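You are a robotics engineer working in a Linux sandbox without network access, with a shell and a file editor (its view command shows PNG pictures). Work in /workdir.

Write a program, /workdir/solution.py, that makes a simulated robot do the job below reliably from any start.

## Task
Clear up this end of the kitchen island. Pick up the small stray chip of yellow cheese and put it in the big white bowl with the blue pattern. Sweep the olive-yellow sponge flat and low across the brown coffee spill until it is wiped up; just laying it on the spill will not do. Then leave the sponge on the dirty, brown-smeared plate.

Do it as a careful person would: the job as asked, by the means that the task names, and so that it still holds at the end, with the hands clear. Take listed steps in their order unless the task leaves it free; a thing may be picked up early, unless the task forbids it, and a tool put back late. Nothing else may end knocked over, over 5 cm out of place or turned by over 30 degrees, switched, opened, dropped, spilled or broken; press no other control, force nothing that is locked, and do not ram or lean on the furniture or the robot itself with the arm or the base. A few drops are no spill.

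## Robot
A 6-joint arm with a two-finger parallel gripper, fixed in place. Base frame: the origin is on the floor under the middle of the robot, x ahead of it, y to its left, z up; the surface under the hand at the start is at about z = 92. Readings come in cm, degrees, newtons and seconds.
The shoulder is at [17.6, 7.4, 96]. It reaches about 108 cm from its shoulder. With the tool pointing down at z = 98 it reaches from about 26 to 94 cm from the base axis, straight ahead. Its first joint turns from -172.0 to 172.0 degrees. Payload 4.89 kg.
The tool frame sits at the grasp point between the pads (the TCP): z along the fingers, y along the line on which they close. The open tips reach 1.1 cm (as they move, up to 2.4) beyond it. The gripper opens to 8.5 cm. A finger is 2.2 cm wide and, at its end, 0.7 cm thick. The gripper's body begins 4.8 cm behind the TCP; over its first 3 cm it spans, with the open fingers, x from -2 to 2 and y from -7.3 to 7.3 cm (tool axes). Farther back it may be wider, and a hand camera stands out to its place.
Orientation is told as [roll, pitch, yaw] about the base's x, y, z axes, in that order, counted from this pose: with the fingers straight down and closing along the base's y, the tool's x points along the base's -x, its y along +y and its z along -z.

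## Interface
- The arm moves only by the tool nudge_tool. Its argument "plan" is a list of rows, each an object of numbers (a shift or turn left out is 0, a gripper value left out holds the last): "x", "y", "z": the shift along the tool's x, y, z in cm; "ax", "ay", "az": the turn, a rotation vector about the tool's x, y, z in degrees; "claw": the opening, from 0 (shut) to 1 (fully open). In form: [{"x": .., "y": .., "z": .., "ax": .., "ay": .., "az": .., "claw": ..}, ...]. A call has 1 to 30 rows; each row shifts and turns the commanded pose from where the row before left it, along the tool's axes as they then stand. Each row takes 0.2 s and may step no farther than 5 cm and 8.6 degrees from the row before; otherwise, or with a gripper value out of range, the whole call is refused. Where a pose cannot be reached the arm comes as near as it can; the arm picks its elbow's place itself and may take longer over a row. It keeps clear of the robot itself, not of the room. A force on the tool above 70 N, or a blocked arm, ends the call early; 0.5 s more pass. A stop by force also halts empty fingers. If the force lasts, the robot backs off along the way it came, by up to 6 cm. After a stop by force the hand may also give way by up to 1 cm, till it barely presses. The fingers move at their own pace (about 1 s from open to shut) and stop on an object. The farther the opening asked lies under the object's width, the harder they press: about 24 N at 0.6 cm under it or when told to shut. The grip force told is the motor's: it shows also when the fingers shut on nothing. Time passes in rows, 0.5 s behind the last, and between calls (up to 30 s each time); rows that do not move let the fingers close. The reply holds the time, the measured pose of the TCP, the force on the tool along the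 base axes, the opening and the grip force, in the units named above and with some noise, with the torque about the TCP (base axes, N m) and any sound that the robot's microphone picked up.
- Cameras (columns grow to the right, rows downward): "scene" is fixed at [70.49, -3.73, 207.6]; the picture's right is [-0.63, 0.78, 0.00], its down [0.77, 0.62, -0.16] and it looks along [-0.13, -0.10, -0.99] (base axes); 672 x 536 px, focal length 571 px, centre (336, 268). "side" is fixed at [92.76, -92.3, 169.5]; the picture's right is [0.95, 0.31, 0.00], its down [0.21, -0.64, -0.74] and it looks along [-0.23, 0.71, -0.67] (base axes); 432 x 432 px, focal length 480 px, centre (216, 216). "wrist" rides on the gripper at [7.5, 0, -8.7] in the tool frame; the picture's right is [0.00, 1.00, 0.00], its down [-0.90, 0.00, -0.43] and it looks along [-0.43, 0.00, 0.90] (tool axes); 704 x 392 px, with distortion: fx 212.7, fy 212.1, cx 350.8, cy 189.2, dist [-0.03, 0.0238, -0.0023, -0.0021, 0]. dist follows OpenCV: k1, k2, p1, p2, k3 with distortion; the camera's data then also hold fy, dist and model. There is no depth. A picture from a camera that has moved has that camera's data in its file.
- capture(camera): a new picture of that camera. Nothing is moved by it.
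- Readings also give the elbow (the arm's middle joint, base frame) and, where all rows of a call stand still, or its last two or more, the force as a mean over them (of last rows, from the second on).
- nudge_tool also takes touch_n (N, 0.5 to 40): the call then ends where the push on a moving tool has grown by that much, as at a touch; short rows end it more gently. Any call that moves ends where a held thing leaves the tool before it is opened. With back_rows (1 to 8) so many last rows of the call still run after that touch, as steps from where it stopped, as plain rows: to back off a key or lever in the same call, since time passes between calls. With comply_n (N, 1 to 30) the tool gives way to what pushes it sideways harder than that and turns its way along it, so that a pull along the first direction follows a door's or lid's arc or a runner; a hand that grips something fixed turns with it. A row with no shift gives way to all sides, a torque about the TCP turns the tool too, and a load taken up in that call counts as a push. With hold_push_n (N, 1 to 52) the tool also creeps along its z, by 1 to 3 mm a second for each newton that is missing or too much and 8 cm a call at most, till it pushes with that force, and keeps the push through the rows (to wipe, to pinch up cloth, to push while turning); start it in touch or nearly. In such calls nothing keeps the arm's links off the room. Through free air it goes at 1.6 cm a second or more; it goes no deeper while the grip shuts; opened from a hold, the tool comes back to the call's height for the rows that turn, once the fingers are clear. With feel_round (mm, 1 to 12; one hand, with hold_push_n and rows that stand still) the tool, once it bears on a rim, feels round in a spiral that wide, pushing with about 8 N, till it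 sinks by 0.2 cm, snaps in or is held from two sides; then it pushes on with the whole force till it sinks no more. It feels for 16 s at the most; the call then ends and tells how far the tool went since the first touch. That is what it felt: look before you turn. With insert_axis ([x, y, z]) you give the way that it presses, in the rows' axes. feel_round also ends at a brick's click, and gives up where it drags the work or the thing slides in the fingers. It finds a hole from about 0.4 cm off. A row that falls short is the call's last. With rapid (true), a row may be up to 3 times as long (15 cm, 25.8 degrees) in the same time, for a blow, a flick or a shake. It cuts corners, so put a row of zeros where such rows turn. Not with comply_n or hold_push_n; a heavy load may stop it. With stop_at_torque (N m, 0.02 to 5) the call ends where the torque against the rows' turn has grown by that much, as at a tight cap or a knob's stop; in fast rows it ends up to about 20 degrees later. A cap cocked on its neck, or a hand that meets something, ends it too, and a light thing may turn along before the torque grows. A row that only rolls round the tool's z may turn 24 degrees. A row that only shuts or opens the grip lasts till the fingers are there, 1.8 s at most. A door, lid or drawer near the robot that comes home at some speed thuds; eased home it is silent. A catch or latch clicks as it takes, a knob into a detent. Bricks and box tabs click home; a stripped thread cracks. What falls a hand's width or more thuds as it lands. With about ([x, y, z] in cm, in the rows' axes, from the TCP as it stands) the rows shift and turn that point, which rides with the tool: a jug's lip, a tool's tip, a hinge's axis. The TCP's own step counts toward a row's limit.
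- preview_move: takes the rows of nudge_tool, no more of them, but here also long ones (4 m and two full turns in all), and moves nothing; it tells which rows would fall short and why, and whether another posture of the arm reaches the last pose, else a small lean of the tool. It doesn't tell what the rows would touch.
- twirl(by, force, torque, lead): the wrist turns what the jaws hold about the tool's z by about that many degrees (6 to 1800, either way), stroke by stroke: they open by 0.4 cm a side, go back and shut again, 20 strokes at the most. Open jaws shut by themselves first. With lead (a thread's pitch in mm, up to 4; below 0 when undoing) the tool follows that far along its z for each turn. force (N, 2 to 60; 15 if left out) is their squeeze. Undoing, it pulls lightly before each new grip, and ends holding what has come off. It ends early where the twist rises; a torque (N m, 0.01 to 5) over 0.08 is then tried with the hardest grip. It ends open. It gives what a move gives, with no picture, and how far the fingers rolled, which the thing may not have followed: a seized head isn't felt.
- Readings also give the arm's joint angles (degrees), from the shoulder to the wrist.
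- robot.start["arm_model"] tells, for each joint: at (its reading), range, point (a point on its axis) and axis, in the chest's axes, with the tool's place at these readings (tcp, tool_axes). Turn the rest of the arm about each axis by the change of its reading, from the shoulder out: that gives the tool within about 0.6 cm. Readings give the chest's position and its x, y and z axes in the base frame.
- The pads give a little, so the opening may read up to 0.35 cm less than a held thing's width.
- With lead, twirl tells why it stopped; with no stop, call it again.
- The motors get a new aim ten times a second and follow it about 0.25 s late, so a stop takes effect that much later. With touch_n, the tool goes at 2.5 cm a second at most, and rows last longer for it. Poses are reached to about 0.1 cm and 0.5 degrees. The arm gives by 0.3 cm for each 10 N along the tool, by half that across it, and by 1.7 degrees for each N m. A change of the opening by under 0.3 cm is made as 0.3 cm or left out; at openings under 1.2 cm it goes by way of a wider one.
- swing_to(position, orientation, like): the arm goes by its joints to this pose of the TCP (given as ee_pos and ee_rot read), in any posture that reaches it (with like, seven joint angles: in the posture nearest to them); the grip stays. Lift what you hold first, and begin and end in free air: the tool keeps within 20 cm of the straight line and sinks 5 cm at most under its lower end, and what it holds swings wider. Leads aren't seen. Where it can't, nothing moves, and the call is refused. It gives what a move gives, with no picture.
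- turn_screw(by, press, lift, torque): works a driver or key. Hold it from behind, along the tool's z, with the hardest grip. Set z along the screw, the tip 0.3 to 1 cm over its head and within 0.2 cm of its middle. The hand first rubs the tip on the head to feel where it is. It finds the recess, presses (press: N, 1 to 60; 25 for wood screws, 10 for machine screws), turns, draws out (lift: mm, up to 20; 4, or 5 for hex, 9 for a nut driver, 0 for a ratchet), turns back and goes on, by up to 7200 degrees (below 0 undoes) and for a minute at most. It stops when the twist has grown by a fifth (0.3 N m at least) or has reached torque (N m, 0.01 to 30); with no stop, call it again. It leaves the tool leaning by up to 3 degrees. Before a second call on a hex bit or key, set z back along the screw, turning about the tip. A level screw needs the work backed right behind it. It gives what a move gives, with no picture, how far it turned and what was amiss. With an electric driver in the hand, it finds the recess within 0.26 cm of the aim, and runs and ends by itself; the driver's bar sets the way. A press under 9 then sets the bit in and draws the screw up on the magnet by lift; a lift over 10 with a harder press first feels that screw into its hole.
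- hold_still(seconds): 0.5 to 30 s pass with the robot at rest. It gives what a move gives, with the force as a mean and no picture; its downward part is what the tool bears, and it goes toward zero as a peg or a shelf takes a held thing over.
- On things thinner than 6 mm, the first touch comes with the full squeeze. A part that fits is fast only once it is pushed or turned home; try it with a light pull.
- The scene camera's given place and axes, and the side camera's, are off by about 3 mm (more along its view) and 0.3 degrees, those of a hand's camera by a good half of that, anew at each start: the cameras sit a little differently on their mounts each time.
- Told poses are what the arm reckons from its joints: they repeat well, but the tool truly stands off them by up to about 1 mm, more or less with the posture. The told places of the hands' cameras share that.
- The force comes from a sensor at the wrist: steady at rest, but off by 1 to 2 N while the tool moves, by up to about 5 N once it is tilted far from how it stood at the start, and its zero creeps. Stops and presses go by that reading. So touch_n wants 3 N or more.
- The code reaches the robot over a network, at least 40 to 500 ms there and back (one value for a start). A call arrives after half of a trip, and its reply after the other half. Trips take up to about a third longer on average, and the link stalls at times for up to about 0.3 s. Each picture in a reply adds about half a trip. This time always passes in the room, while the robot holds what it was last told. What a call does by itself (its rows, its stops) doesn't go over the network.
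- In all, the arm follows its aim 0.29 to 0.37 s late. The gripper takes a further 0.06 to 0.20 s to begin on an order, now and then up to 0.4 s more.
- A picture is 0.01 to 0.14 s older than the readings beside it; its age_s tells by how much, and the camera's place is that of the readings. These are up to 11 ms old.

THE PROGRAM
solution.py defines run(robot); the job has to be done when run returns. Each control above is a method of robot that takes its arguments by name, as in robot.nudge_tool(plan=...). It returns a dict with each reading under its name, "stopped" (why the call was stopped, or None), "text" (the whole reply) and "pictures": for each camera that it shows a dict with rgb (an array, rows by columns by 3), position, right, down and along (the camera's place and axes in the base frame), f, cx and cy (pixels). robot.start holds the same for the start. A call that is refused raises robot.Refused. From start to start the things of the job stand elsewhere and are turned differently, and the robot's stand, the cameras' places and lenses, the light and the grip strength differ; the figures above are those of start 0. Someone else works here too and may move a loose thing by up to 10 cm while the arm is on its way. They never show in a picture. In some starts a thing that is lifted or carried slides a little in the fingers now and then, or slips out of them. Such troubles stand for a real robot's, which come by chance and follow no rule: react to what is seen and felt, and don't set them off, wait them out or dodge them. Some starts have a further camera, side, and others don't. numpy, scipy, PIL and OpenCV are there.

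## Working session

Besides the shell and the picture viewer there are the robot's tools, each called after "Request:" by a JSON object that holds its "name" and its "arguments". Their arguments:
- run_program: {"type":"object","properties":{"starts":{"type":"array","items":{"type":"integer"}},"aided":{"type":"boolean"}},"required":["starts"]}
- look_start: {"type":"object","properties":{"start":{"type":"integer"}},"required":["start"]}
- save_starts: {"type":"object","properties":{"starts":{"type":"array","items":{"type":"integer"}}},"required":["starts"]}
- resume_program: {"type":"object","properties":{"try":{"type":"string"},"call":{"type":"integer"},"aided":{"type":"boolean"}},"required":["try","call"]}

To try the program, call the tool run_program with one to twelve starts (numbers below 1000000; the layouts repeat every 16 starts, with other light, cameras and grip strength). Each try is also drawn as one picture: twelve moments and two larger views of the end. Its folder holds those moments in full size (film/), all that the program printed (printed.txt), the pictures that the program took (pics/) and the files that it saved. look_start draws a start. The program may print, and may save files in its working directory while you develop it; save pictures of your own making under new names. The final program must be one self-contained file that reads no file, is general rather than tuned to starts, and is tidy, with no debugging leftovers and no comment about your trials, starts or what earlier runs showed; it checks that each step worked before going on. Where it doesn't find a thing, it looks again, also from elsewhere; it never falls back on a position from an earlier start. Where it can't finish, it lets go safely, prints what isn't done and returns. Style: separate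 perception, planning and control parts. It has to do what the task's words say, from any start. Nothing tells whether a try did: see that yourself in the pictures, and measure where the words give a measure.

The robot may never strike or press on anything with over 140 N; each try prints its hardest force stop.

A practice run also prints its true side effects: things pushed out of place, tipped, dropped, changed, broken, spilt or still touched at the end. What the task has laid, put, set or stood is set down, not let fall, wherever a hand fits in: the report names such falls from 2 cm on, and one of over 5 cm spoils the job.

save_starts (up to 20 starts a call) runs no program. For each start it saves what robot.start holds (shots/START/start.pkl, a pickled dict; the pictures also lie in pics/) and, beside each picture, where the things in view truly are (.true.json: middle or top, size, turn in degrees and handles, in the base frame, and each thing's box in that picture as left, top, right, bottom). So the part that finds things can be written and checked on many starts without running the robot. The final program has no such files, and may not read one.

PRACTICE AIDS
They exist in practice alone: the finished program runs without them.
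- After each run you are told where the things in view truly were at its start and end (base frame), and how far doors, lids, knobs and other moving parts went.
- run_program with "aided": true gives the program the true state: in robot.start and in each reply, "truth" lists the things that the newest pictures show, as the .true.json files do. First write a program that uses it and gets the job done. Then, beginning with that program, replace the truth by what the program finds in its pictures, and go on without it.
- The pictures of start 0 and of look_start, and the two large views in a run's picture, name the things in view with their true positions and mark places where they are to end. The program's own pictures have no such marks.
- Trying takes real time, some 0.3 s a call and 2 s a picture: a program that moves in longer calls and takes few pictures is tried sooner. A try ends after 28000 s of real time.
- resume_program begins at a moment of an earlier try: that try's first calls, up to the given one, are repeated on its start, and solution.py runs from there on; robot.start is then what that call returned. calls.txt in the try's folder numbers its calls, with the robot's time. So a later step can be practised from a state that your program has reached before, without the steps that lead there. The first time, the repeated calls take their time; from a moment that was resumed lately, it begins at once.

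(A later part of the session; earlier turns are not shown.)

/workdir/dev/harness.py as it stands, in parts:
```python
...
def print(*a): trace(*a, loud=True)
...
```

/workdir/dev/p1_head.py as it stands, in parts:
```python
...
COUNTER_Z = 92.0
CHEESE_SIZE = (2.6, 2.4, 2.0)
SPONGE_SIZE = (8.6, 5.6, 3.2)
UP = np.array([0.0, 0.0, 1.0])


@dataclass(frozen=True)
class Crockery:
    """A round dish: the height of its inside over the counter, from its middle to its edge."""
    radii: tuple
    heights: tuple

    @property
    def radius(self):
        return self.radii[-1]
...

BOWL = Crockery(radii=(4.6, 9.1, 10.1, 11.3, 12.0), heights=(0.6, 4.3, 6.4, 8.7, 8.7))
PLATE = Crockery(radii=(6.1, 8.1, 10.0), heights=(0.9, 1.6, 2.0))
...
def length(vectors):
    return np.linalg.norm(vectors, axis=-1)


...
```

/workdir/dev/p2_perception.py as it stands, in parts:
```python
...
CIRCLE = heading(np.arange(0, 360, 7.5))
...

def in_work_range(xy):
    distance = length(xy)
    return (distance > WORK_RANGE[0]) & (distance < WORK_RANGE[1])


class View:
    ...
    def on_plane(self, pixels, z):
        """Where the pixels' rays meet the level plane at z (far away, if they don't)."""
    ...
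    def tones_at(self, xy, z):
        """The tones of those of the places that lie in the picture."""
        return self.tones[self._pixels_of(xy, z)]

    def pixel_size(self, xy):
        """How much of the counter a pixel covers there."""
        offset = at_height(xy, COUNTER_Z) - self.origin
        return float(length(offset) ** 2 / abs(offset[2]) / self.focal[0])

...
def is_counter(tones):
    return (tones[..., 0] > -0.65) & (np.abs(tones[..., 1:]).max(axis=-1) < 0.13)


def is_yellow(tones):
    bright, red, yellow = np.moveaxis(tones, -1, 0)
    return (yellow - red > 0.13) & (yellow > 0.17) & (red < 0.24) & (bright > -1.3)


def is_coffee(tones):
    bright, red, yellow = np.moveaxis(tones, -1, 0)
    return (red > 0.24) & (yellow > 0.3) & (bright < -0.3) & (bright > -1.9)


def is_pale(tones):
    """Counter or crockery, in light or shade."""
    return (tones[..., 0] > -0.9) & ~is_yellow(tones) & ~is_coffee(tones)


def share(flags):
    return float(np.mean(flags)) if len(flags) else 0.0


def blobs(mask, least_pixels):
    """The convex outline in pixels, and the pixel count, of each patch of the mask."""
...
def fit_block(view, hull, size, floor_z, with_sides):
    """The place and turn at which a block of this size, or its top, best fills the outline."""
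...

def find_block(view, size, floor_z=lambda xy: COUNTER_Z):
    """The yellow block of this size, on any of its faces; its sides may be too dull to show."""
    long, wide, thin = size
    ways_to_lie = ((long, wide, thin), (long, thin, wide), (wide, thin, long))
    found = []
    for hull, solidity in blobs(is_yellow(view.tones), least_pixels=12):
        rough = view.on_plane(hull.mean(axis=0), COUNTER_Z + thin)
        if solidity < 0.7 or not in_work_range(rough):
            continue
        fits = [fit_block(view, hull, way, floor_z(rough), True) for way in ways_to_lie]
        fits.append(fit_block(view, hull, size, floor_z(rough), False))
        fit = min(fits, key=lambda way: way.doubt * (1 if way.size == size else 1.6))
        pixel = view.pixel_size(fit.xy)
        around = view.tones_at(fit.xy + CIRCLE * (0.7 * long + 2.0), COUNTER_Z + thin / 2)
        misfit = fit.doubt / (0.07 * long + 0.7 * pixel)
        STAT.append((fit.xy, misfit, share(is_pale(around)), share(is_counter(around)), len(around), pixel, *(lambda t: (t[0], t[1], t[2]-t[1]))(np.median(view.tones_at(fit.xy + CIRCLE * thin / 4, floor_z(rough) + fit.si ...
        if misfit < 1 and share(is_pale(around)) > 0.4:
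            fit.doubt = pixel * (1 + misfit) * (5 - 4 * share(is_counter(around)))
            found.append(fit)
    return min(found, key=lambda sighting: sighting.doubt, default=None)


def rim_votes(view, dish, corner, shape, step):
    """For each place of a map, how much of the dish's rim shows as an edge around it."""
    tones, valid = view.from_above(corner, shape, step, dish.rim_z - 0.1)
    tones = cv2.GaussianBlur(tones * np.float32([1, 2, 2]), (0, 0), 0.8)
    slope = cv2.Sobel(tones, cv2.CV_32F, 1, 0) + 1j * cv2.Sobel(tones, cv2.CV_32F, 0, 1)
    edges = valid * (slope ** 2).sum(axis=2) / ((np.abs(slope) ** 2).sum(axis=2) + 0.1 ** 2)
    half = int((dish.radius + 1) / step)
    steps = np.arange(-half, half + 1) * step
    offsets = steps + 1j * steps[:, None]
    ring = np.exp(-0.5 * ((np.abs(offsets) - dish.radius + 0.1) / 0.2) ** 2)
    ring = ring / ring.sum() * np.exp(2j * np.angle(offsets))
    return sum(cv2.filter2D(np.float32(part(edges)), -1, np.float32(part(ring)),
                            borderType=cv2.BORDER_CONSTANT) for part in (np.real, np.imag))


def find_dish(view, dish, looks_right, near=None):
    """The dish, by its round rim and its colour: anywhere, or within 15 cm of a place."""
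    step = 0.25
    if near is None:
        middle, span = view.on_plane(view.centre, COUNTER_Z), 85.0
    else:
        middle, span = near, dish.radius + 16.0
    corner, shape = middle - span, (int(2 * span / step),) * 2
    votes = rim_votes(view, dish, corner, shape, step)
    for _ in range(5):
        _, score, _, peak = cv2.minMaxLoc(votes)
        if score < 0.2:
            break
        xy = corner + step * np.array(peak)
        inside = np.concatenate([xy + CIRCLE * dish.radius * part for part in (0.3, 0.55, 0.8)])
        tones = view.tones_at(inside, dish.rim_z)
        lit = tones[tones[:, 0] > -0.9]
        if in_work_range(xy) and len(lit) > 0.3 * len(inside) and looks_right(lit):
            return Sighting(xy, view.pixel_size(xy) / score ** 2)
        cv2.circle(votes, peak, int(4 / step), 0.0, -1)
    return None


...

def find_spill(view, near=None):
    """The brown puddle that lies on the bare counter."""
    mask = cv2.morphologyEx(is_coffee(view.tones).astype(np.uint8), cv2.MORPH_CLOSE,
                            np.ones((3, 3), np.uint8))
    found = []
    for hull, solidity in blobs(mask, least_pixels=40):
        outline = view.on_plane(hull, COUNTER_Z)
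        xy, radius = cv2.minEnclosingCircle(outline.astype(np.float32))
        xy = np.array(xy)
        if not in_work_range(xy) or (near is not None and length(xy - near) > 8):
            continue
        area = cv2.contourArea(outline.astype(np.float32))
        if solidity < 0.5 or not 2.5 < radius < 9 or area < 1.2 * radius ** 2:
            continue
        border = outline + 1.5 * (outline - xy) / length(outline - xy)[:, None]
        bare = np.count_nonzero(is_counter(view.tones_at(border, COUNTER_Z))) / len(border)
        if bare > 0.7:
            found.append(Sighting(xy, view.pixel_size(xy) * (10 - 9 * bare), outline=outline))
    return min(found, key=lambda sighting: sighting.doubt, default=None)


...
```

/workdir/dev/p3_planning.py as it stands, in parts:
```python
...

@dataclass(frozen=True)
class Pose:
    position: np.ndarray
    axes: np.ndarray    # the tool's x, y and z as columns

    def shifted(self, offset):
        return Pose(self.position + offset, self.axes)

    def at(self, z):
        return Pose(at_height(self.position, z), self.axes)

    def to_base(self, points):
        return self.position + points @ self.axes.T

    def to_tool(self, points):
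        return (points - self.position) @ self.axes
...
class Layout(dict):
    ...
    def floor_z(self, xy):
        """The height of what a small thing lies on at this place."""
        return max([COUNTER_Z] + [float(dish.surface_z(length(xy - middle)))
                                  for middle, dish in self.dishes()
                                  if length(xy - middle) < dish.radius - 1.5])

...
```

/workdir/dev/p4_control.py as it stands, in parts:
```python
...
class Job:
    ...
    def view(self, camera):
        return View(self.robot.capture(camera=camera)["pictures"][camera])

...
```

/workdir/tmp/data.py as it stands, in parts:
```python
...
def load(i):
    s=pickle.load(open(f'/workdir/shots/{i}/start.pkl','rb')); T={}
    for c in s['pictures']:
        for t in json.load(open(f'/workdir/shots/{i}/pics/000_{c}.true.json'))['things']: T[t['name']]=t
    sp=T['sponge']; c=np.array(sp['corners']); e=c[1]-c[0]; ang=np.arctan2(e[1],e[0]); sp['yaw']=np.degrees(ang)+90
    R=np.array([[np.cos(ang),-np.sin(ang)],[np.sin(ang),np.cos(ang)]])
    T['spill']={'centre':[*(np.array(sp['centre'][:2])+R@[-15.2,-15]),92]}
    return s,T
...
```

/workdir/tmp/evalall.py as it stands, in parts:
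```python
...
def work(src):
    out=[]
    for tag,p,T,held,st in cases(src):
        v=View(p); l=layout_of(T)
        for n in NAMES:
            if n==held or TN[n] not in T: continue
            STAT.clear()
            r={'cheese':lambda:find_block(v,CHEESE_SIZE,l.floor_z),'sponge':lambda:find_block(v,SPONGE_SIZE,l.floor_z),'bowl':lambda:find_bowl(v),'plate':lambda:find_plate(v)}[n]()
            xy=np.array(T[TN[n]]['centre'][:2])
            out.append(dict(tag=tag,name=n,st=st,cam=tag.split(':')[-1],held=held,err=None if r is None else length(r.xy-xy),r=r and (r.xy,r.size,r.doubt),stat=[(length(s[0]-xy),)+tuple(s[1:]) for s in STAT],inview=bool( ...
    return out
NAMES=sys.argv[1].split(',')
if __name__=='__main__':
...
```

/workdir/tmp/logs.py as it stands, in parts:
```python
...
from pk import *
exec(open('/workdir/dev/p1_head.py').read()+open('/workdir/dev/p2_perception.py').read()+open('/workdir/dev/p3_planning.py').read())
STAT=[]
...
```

View /workdir/tmp/a.png

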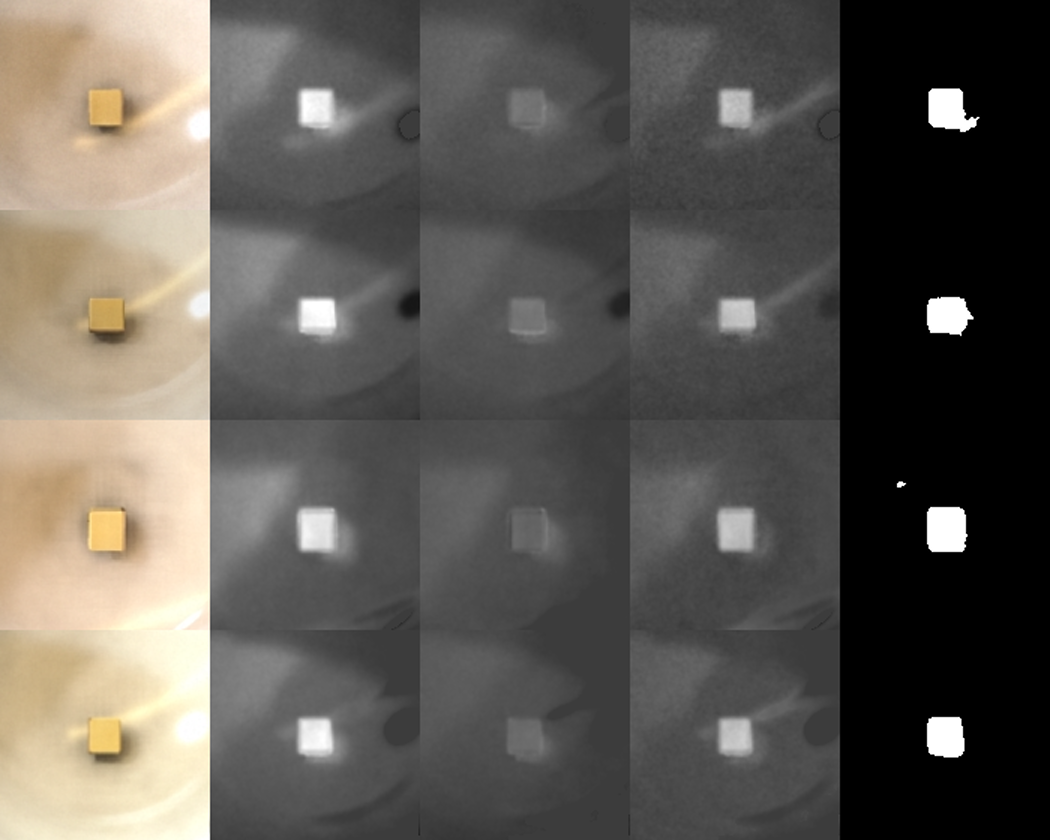

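```bash
cd /workdir && python3 - <<'E'
s=open('dev/p1_head.py').read()
s=s.replace('''CHEESE_SIZE = (2.6, 2.4, 2.0)
SPONGE_SIZE = (8.6, 5.6, 3.2)
UP = np.array([0.0, 0.0, 1.0])

''','''UP = np.array([0.0, 0.0, 1.0])


@dataclass(frozen=True)
class Block:
    """A yellow block: its sides, longest first, and its colour against the counter's."""
    size: tuple
    brightness: float
    yellowness: float

''')
s=s.replace("BOWL = Crockery","CHEESE = Block(size=(2.6, 2.4, 2.0), brightness=0.03, yellowness=0.30)\nSPONGE = Block(size=(8.6, 5.6, 3.2), brightness=-0.17, yellowness=0.25)\nBOWL = Crockery",1)
open('dev/p1_head.py','w').write(s)
s=open('dev/p2_perception.py').read()
s=s.replace('''def is_yellow(tones):
    bright, red, yellow = np.moveaxis(tones, -1, 0)
    return (yellow - red > 0.13) &''','''def is_yellow(tones, least=0.13):
    bright, red, yellow = np.moveaxis(tones, -1, 0)
    return (yellow - red > least) &''')
old=s[s.index("def find_block"):s.index("def rim_votes")]
new='''def judge_block(view, hull, block, floor_z):
    """The sighting of the block, if this patch has its shape and colour and lies free."""
    long, wide, thin = block.size
    ways_to_lie = (block.size, (long, thin, wide), (wide, thin, long))
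    fits = [fit_block(view, hull, way, floor_z, with_sides=True) for way in ways_to_lie]
    fits.append(fit_block(view, hull, block.size, floor_z, with_sides=False))
    fit = min(fits, key=lambda way: way.doubt * (1 if way.size == block.size else 1.6))
    pixel = view.pixel_size(fit.xy)
    misfit = fit.doubt / (0.07 * long + 0.7 * pixel)
    top = view.tones_at(fit.xy + CIRCLE * thin / 4, floor_z + fit.size[2])
    around = view.tones_at(fit.xy + CIRCLE * (0.7 * long + 2.0), floor_z + thin / 2)
    if misfit > 1 or share(is_yellow(top, least=0.18)) < 0.5 or share(is_pale(around)) < 0.4:
        return None
    bright, red, yellow = np.median(top, axis=0)
    off_colour = (((bright - block.brightness) / 0.35) ** 2
                  + ((yellow - red - block.yellowness) / 0.08) ** 2)
    fit.doubt = pixel * (1 + misfit + off_colour) * (4 - 3 * share(is_counter(around)))
    return fit


def find_block(view, block, floor_z, zone):
    """The block, on any of its faces; floor_z(xy) is the height of what it may lie on."""
    found = []
    for least in (0.13, 0.2):
        for hull, solidity in blobs(is_yellow(view.tones, least), least_pixels=12):
            rough = view.on_plane(hull.mean(axis=0), COUNTER_Z + block.size[2])
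            if solidity > 0.7 and zone.holds(rough):
                found.append(judge_block(view, hull, block, floor_z(rough)))
    return surest(found)


'''
s=s.replace(old,new)
s=s.replace('''def in_work_range(xy):''','''@dataclass(frozen=True)
class Zone:
    """The part of the counter in which a thing is looked for."""
    middle: np.ndarray
    radius: float

    def holds(self, xy):
        return in_work_range(xy) & (length(xy - self.middle) < self.radius)


def surest(sightings):
    return min(filter(None, sightings), key=lambda seen: seen.doubt, default=None)


def in_work_range(xy):''')
old=s[s.index("def find_dish"):s.index("def find_spill")]
new='''def find_dish(view, dish, looks_right, zone):
    """The dish, by its round rim and its colour."""
    step = 0.25
    span = zone.radius + dish.radius + 1
    corner, shape = zone.middle - span, (int(2 * span / step),) * 2
    votes = rim_votes(view, dish, corner, shape, step)
    left = votes.copy()
    for _ in range(5):
        _, score, _, peak = cv2.minMaxLoc(left)
        cv2.circle(left, peak, int(4 / step), 0.0, -1)
        xy = corner + step * np.array(peak)
        if score < 0.1 or not zone.holds(xy):
            continue
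        columns, rows = np.round(peak + CIRCLE * 1.5 / step).astype(int).T
        sharpness = score - votes[rows, columns].max()
        inside = np.concatenate([xy + CIRCLE * dish.radius * part for part in (0.3, 0.6, 0.85)])
        tones = view.tones_at(inside, dish.rim_z)
        lit = tones[tones[:, 0] > -0.9]
        STAT.append((xy, score, sharpness, score - votes[rows, columns].mean(), len(tones) / len(inside), len(lit) / len(inside), share(lit[:, 1] < 0.12), share((lit[:, 1] > 0.06) & ~is_coffee(lit) & ~is_yellow(lit)), view.pixel_size(xy)))
    return None


def find_bowl(view, zone):
    return find_dish(view, BOWL, lambda tones: share(tones[:, 1] < 0.12) > 0.7, zone)


def find_plate(view, zone):
    def smeared(tones):
        return share((tones[:, 1] > 0.06) & ~is_coffee(tones) & ~is_yellow(tones)) > 0.3

    return find_dish(view, PLATE, smeared, zone)


'''
s=s.replace(old,new)
open('dev/p2_perception.py','w').write(s)
s=open('tmp/evalall.py').read()
s=s.replace("find_block(v,CHEESE_SIZE,l.floor_z)","find_block(v,CHEESE,l.floor_z,Z)").replace("find_block(v,SPONGE_SIZE,l.floor_z)","find_block(v,SPONGE,l.floor_z,Z)").replace("find_bowl(v)","find_bowl(v,Z)").replace("find_plate(v)","find_plate(v,Z)")
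s=s.replace("NAMES=sys","Z=Zone(np.array([55.,-25.]),80.)\nNAMES=sys")
open('tmp/evalall.py','w').write(s)
E
sed -i 's/CHEESE_SIZE/CHEESE.size/g; s/SPONGE_SIZE/SPONGE.size/g' dev/p3_planning.py dev/p4_control.py dev/harness.py
python3 tmp/evalall.py cheese,sponge | grep -v "bad 0"; python3 tmp/evalall.py cheese,sponge | grep "start\|search" ; time python3 tmp/evalall.py bowl,plate;  python3 - <<'E'
import pickle,numpy as np
np.set_printoptions(precision=2,suppress=True,linewidth=200)
R=pickle.load(open('tmp/R.pkl','rb'))
print('score sharp sharpmean vis lit white smeared pixel')
for n in('bowl','plate'):
  for grp,f in (('fixed start',lambda r:r['cam']!='wrist' and r['st'] in('start','')),('fixed later',lambda r:r['cam']!='wrist' and r['st'] not in('start','')),('wrist close',lambda r:r['cam']=='wrist' and (('put_cheese' in r['st'] and 'look' in r['st']) if n=='bowl' else 'leave' in r['st']))):
    T=np.array([s for r in R if r['name']==n and f(r) for s in r['stat'] if s[0]<1.5]); print(n,grp,len(T),'of',sum(r['name']==n and f(r) for r in R)); print(np.percentile(T[:,1:],[0,5,50],axis=0))
  F=np.array([s for r in R if r['name']==n for s in r['stat'] if s[0]>2.5 and s[5]>.3 and (s[6]>.7 if n=='bowl' else s[7]>.15)]); print('false',len(F)); print(np.percentile(F[:,1:],[50,90,99,100],axis=0))
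E
```

```text
cheese wrist  None n 12 inview 10 good 9 bad 1 [0.43 0.84] [('009_start26:0:wrist', np.float64(2.5))]
cheese wrist start None n 60 inview 54 good 49 bad 1 [0.41 1.88] [('s26:0:wrist', np.float64(2.5))]
cheese wrist wipe_spill/look_closely sponge n 18 inview 2 good 1 bad 1 [0.91 0.91] [('009_start30:35:wrist', np.float64(83.3))]
sponge scene start None n 60 inview 60 good 59 bad 1 [0.46 1.85] [('s34:0:scene', np.float64(2.7))]
sponge side  None n 12 inview 12 good 11 bad 1 [0.58 1.9 ] [('009_start22:0:side', np.float64(2.5))]
sponge side search/all_views None n 16 inview 16 good 12 bad 2 [0.78 1.32] [('009_start21:23:side', np.float64(2.8)), ('009_start22:23:side', np.float64(2.4))]
sponge side start None n 60 inview 60 good 58 bad 2 [0.54 1.94] [('s22:0:side', np.float64(2.5)), ('s23:0:side', np.float64(2.0))]
sponge wrist  None n 12 inview 12 good 7 bad 1 [1.13 1.48] [('009_start18:0:wrist', np.float64(2.0))]
sponge wrist start None n 60 inview 60 good 37 bad 6 [1.08 1.96] [('s2:0:wrist', np.float64(2.5)), ('s12:0:wrist', np.float64(2.3)), ('s18:0:wrist', np.float64(2.0))]
cheese scene search/all_views sponge n 2 inview 2 good 2 bad 0 [0.23 0.25] []
cheese scene search/all_views None n 16 inview 16 good 12 bad 0 [0.51 1.04] []
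cheese scene start None n 60 inview 60 good 60 bad 0 [0.48 1.88] []
cheese side search/all_views sponge n 2 inview 2 good 2 bad 0 [0.34 0.38] []
cheese side search/all_views None n 16 inview 16 good 15 bad 0 [0.42 1.13] []
cheese side start None n 60 inview 60 good 60 bad 0 [0.5  1.73] []
cheese wrist  None n 12 inview 10 good 9 bad 1 [0.43 0.84] [('009_start26:0:wrist', np.float64(2.5))]
cheese wrist search/all_views None n 16 inview 16 good 16 bad 0 [0.17 0.37] []
cheese wrist start None n 60 inview 54 good 49 bad 1 [0.41 1.88] [('s26:0:wrist', np.float64(2.5))]
cheese wrist wipe_spill/look_closely sponge n 18 inview 2 good 1 bad 1 [0.91 0.91] [('009_start30:35:wrist', np.float64(83.3))]
sponge scene search/all_views None n 16 inview 16 good 15 bad 0 [0.58 1.9 ] []
sponge scene start None n 60 inview 60 good 59 bad 1 [0.46 1.85] [('s34:0:scene', np.float64(2.7))]
sponge side  None n 12 inview 12 good 11 bad 1 [0.58 1.9 ] [('009_start22:0:side', np.float64(2.5))]
sponge side search/all_views None n 16 inview 16 good 12 bad 2 [0.78 1.32] [('009_start21:23:side', np.float64(2.8)), ('009_start22:23:side', np.float64(2.4))]
sponge side start None n 60 inview 60 good 58 bad 2 [0.54 1.94] [('s22:0:side', np.float64(2.5)), ('s23:0:side', np.float64(2.0))]
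sponge wrist  None n 12 inview 12 good 7 bad 1 [1.13 1.48] [('009_start18:0:wrist', np.float64(2.0))]
sponge wrist start None n 60 inview 60 good 37 bad 6 [1.08 1.96] [('s2:0:wrist', np.float64(2.5)), ('s12:0:wrist', np.float64(2.3)), ('s18:0:wrist', np.float64(2.0))]
score sharp sharpmean vis lit white smeared pixel
bowl fixed start 144 of 144
[[0.64 0.14 0.35 0.96 0.96 0.91 0.   0.17]
 [0.7  0.26 0.39 1.   1.   0.99 0.01 0.2 ]
 [0.84 0.38 0.48 1.   1.   1.   0.2  0.26]]
bowl fixed later 35 of 36
[[0.42 0.15 0.25 0.97 0.85 0.89 0.02 0.2 ]
 [0.47 0.17 0.29 1.   0.86 0.92 0.05 0.21]
 [0.65 0.29 0.41 1.   0.97 0.99 0.27 0.26]]
bowl wrist close 16 of 16
[[0.41 0.22 0.32 0.88 0.85 0.97 0.05 0.11]
 [0.42 0.23 0.34 0.88 0.86 0.98 0.05 0.11]
 [0.59 0.33 0.47 1.   0.95 0.99 0.09 0.12]]
false 674
[[0.36 0.05 0.14 1.   0.75 1.   0.08 0.32]
 [0.49 0.09 0.18 1.   1.   1.   0.54 0.55]
 [0.56 0.13 0.23 1.   1.   1.   0.71 0.9 ]
 [0.6  0.2  0.33 1.   1.   1.   0.78 1.3 ]]
plate fixed start 144 of 144
[[0.76 0.21 0.38 1.   0.95 0.12 0.15 0.19]
 [0.86 0.27 0.39 1.   1.   0.21 0.55 0.22]
 [0.92 0.35 0.45 1.   1.   0.39 0.97 0.39]]
plate fixed later 34 of 36
[[ 0.42 -0.07  0.2   1.    0.69  0.12  0.27  0.21]
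 [ 0.48  0.07  0.24  1.    0.88  0.15  0.44  0.22]
 [ 0.92  0.35  0.45  1.    1.    0.37  0.96  0.37]]
plate wrist close 32 of 32
[[0.41 0.11 0.21 0.94 0.89 0.28 0.46 0.09]
 [0.41 0.13 0.23 0.94 0.9  0.39 0.47 0.09]
 [0.49 0.19 0.32 0.98 0.93 0.53 0.67 0.1 ]]
false 558
[[0.45 0.04 0.15 1.   1.   0.98 0.42 0.29]
 [0.53 0.1  0.2  1.   1.   1.   0.85 0.62]
 [0.64 0.17 0.27 1.   1.   1.   0.94 0.97]
 [0.76 0.18 0.31 1.   1.   1.   0.97 1.53]]
real	1m8.421s
user	2m3.241s
sys	0m9.823s
```

```bash
cd /workdir && python3 - <<'E'
import pickle,numpy as np
np.set_printoptions(precision=2,suppress=True,linewidth=200)
R=pickle.load(open('tmp/R.pkl','rb'))
for n in('bowl','plate'):
  for r in R:
    if r['name']==n:
      for s in r['stat']:
        if s[0]>2.5 and s[5]>.3 and (s[6]>.7 if n=='bowl' else s[7]>.12) and (s[3]>.25 or (s[0]<16 and s[3]>.2)): print(n,r['tag'],np.array(s))
E
```

```text
bowl s47:0:scene [71.51  0.38  0.2   0.33  1.    0.56  1.    0.    0.26]
bowl 008_start4:22:scene [69.23  0.47  0.13  0.28  1.    0.7   1.    0.    0.23]
plate s3:0:wrist [82.68  0.55  0.17  0.31  1.    1.    1.    0.26  0.9 ]
plate s8:0:wrist [64.3   0.4   0.18  0.27  0.92  0.92  1.    0.42  0.58]
plate s19:0:side [80.41  0.44  0.12  0.27  1.    1.    1.    0.43  0.73]
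plate s57:0:wrist [71.87  0.4   0.17  0.25  1.    1.    1.    0.26  0.53]
plate s58:0:side [52.34  0.53  0.19  0.27  1.    1.    1.    0.13  0.24]
plate 008_start7:21:scene [39.    0.52  0.18  0.29  1.    0.74  1.    0.21  0.44]
plate 009_start17:22:scene [68.96  0.44  0.17  0.26  1.    0.95  0.93  0.66  0.25]
plate 009_start19:0:side [80.41  0.44  0.12  0.27  1.    1.    1.    0.43  0.73]
plate 009_start19:23:side [80.22  0.41  0.14  0.27  1.    0.94  0.96  0.24  0.73]
plate 009_start19:50:wrist [6.7  0.28 0.07 0.2  1.   0.69 0.73 0.19 0.13]
plate 009_start29:32:scene [40.21  0.41  0.12  0.27  1.    0.81  0.94  0.18  0.26]
```

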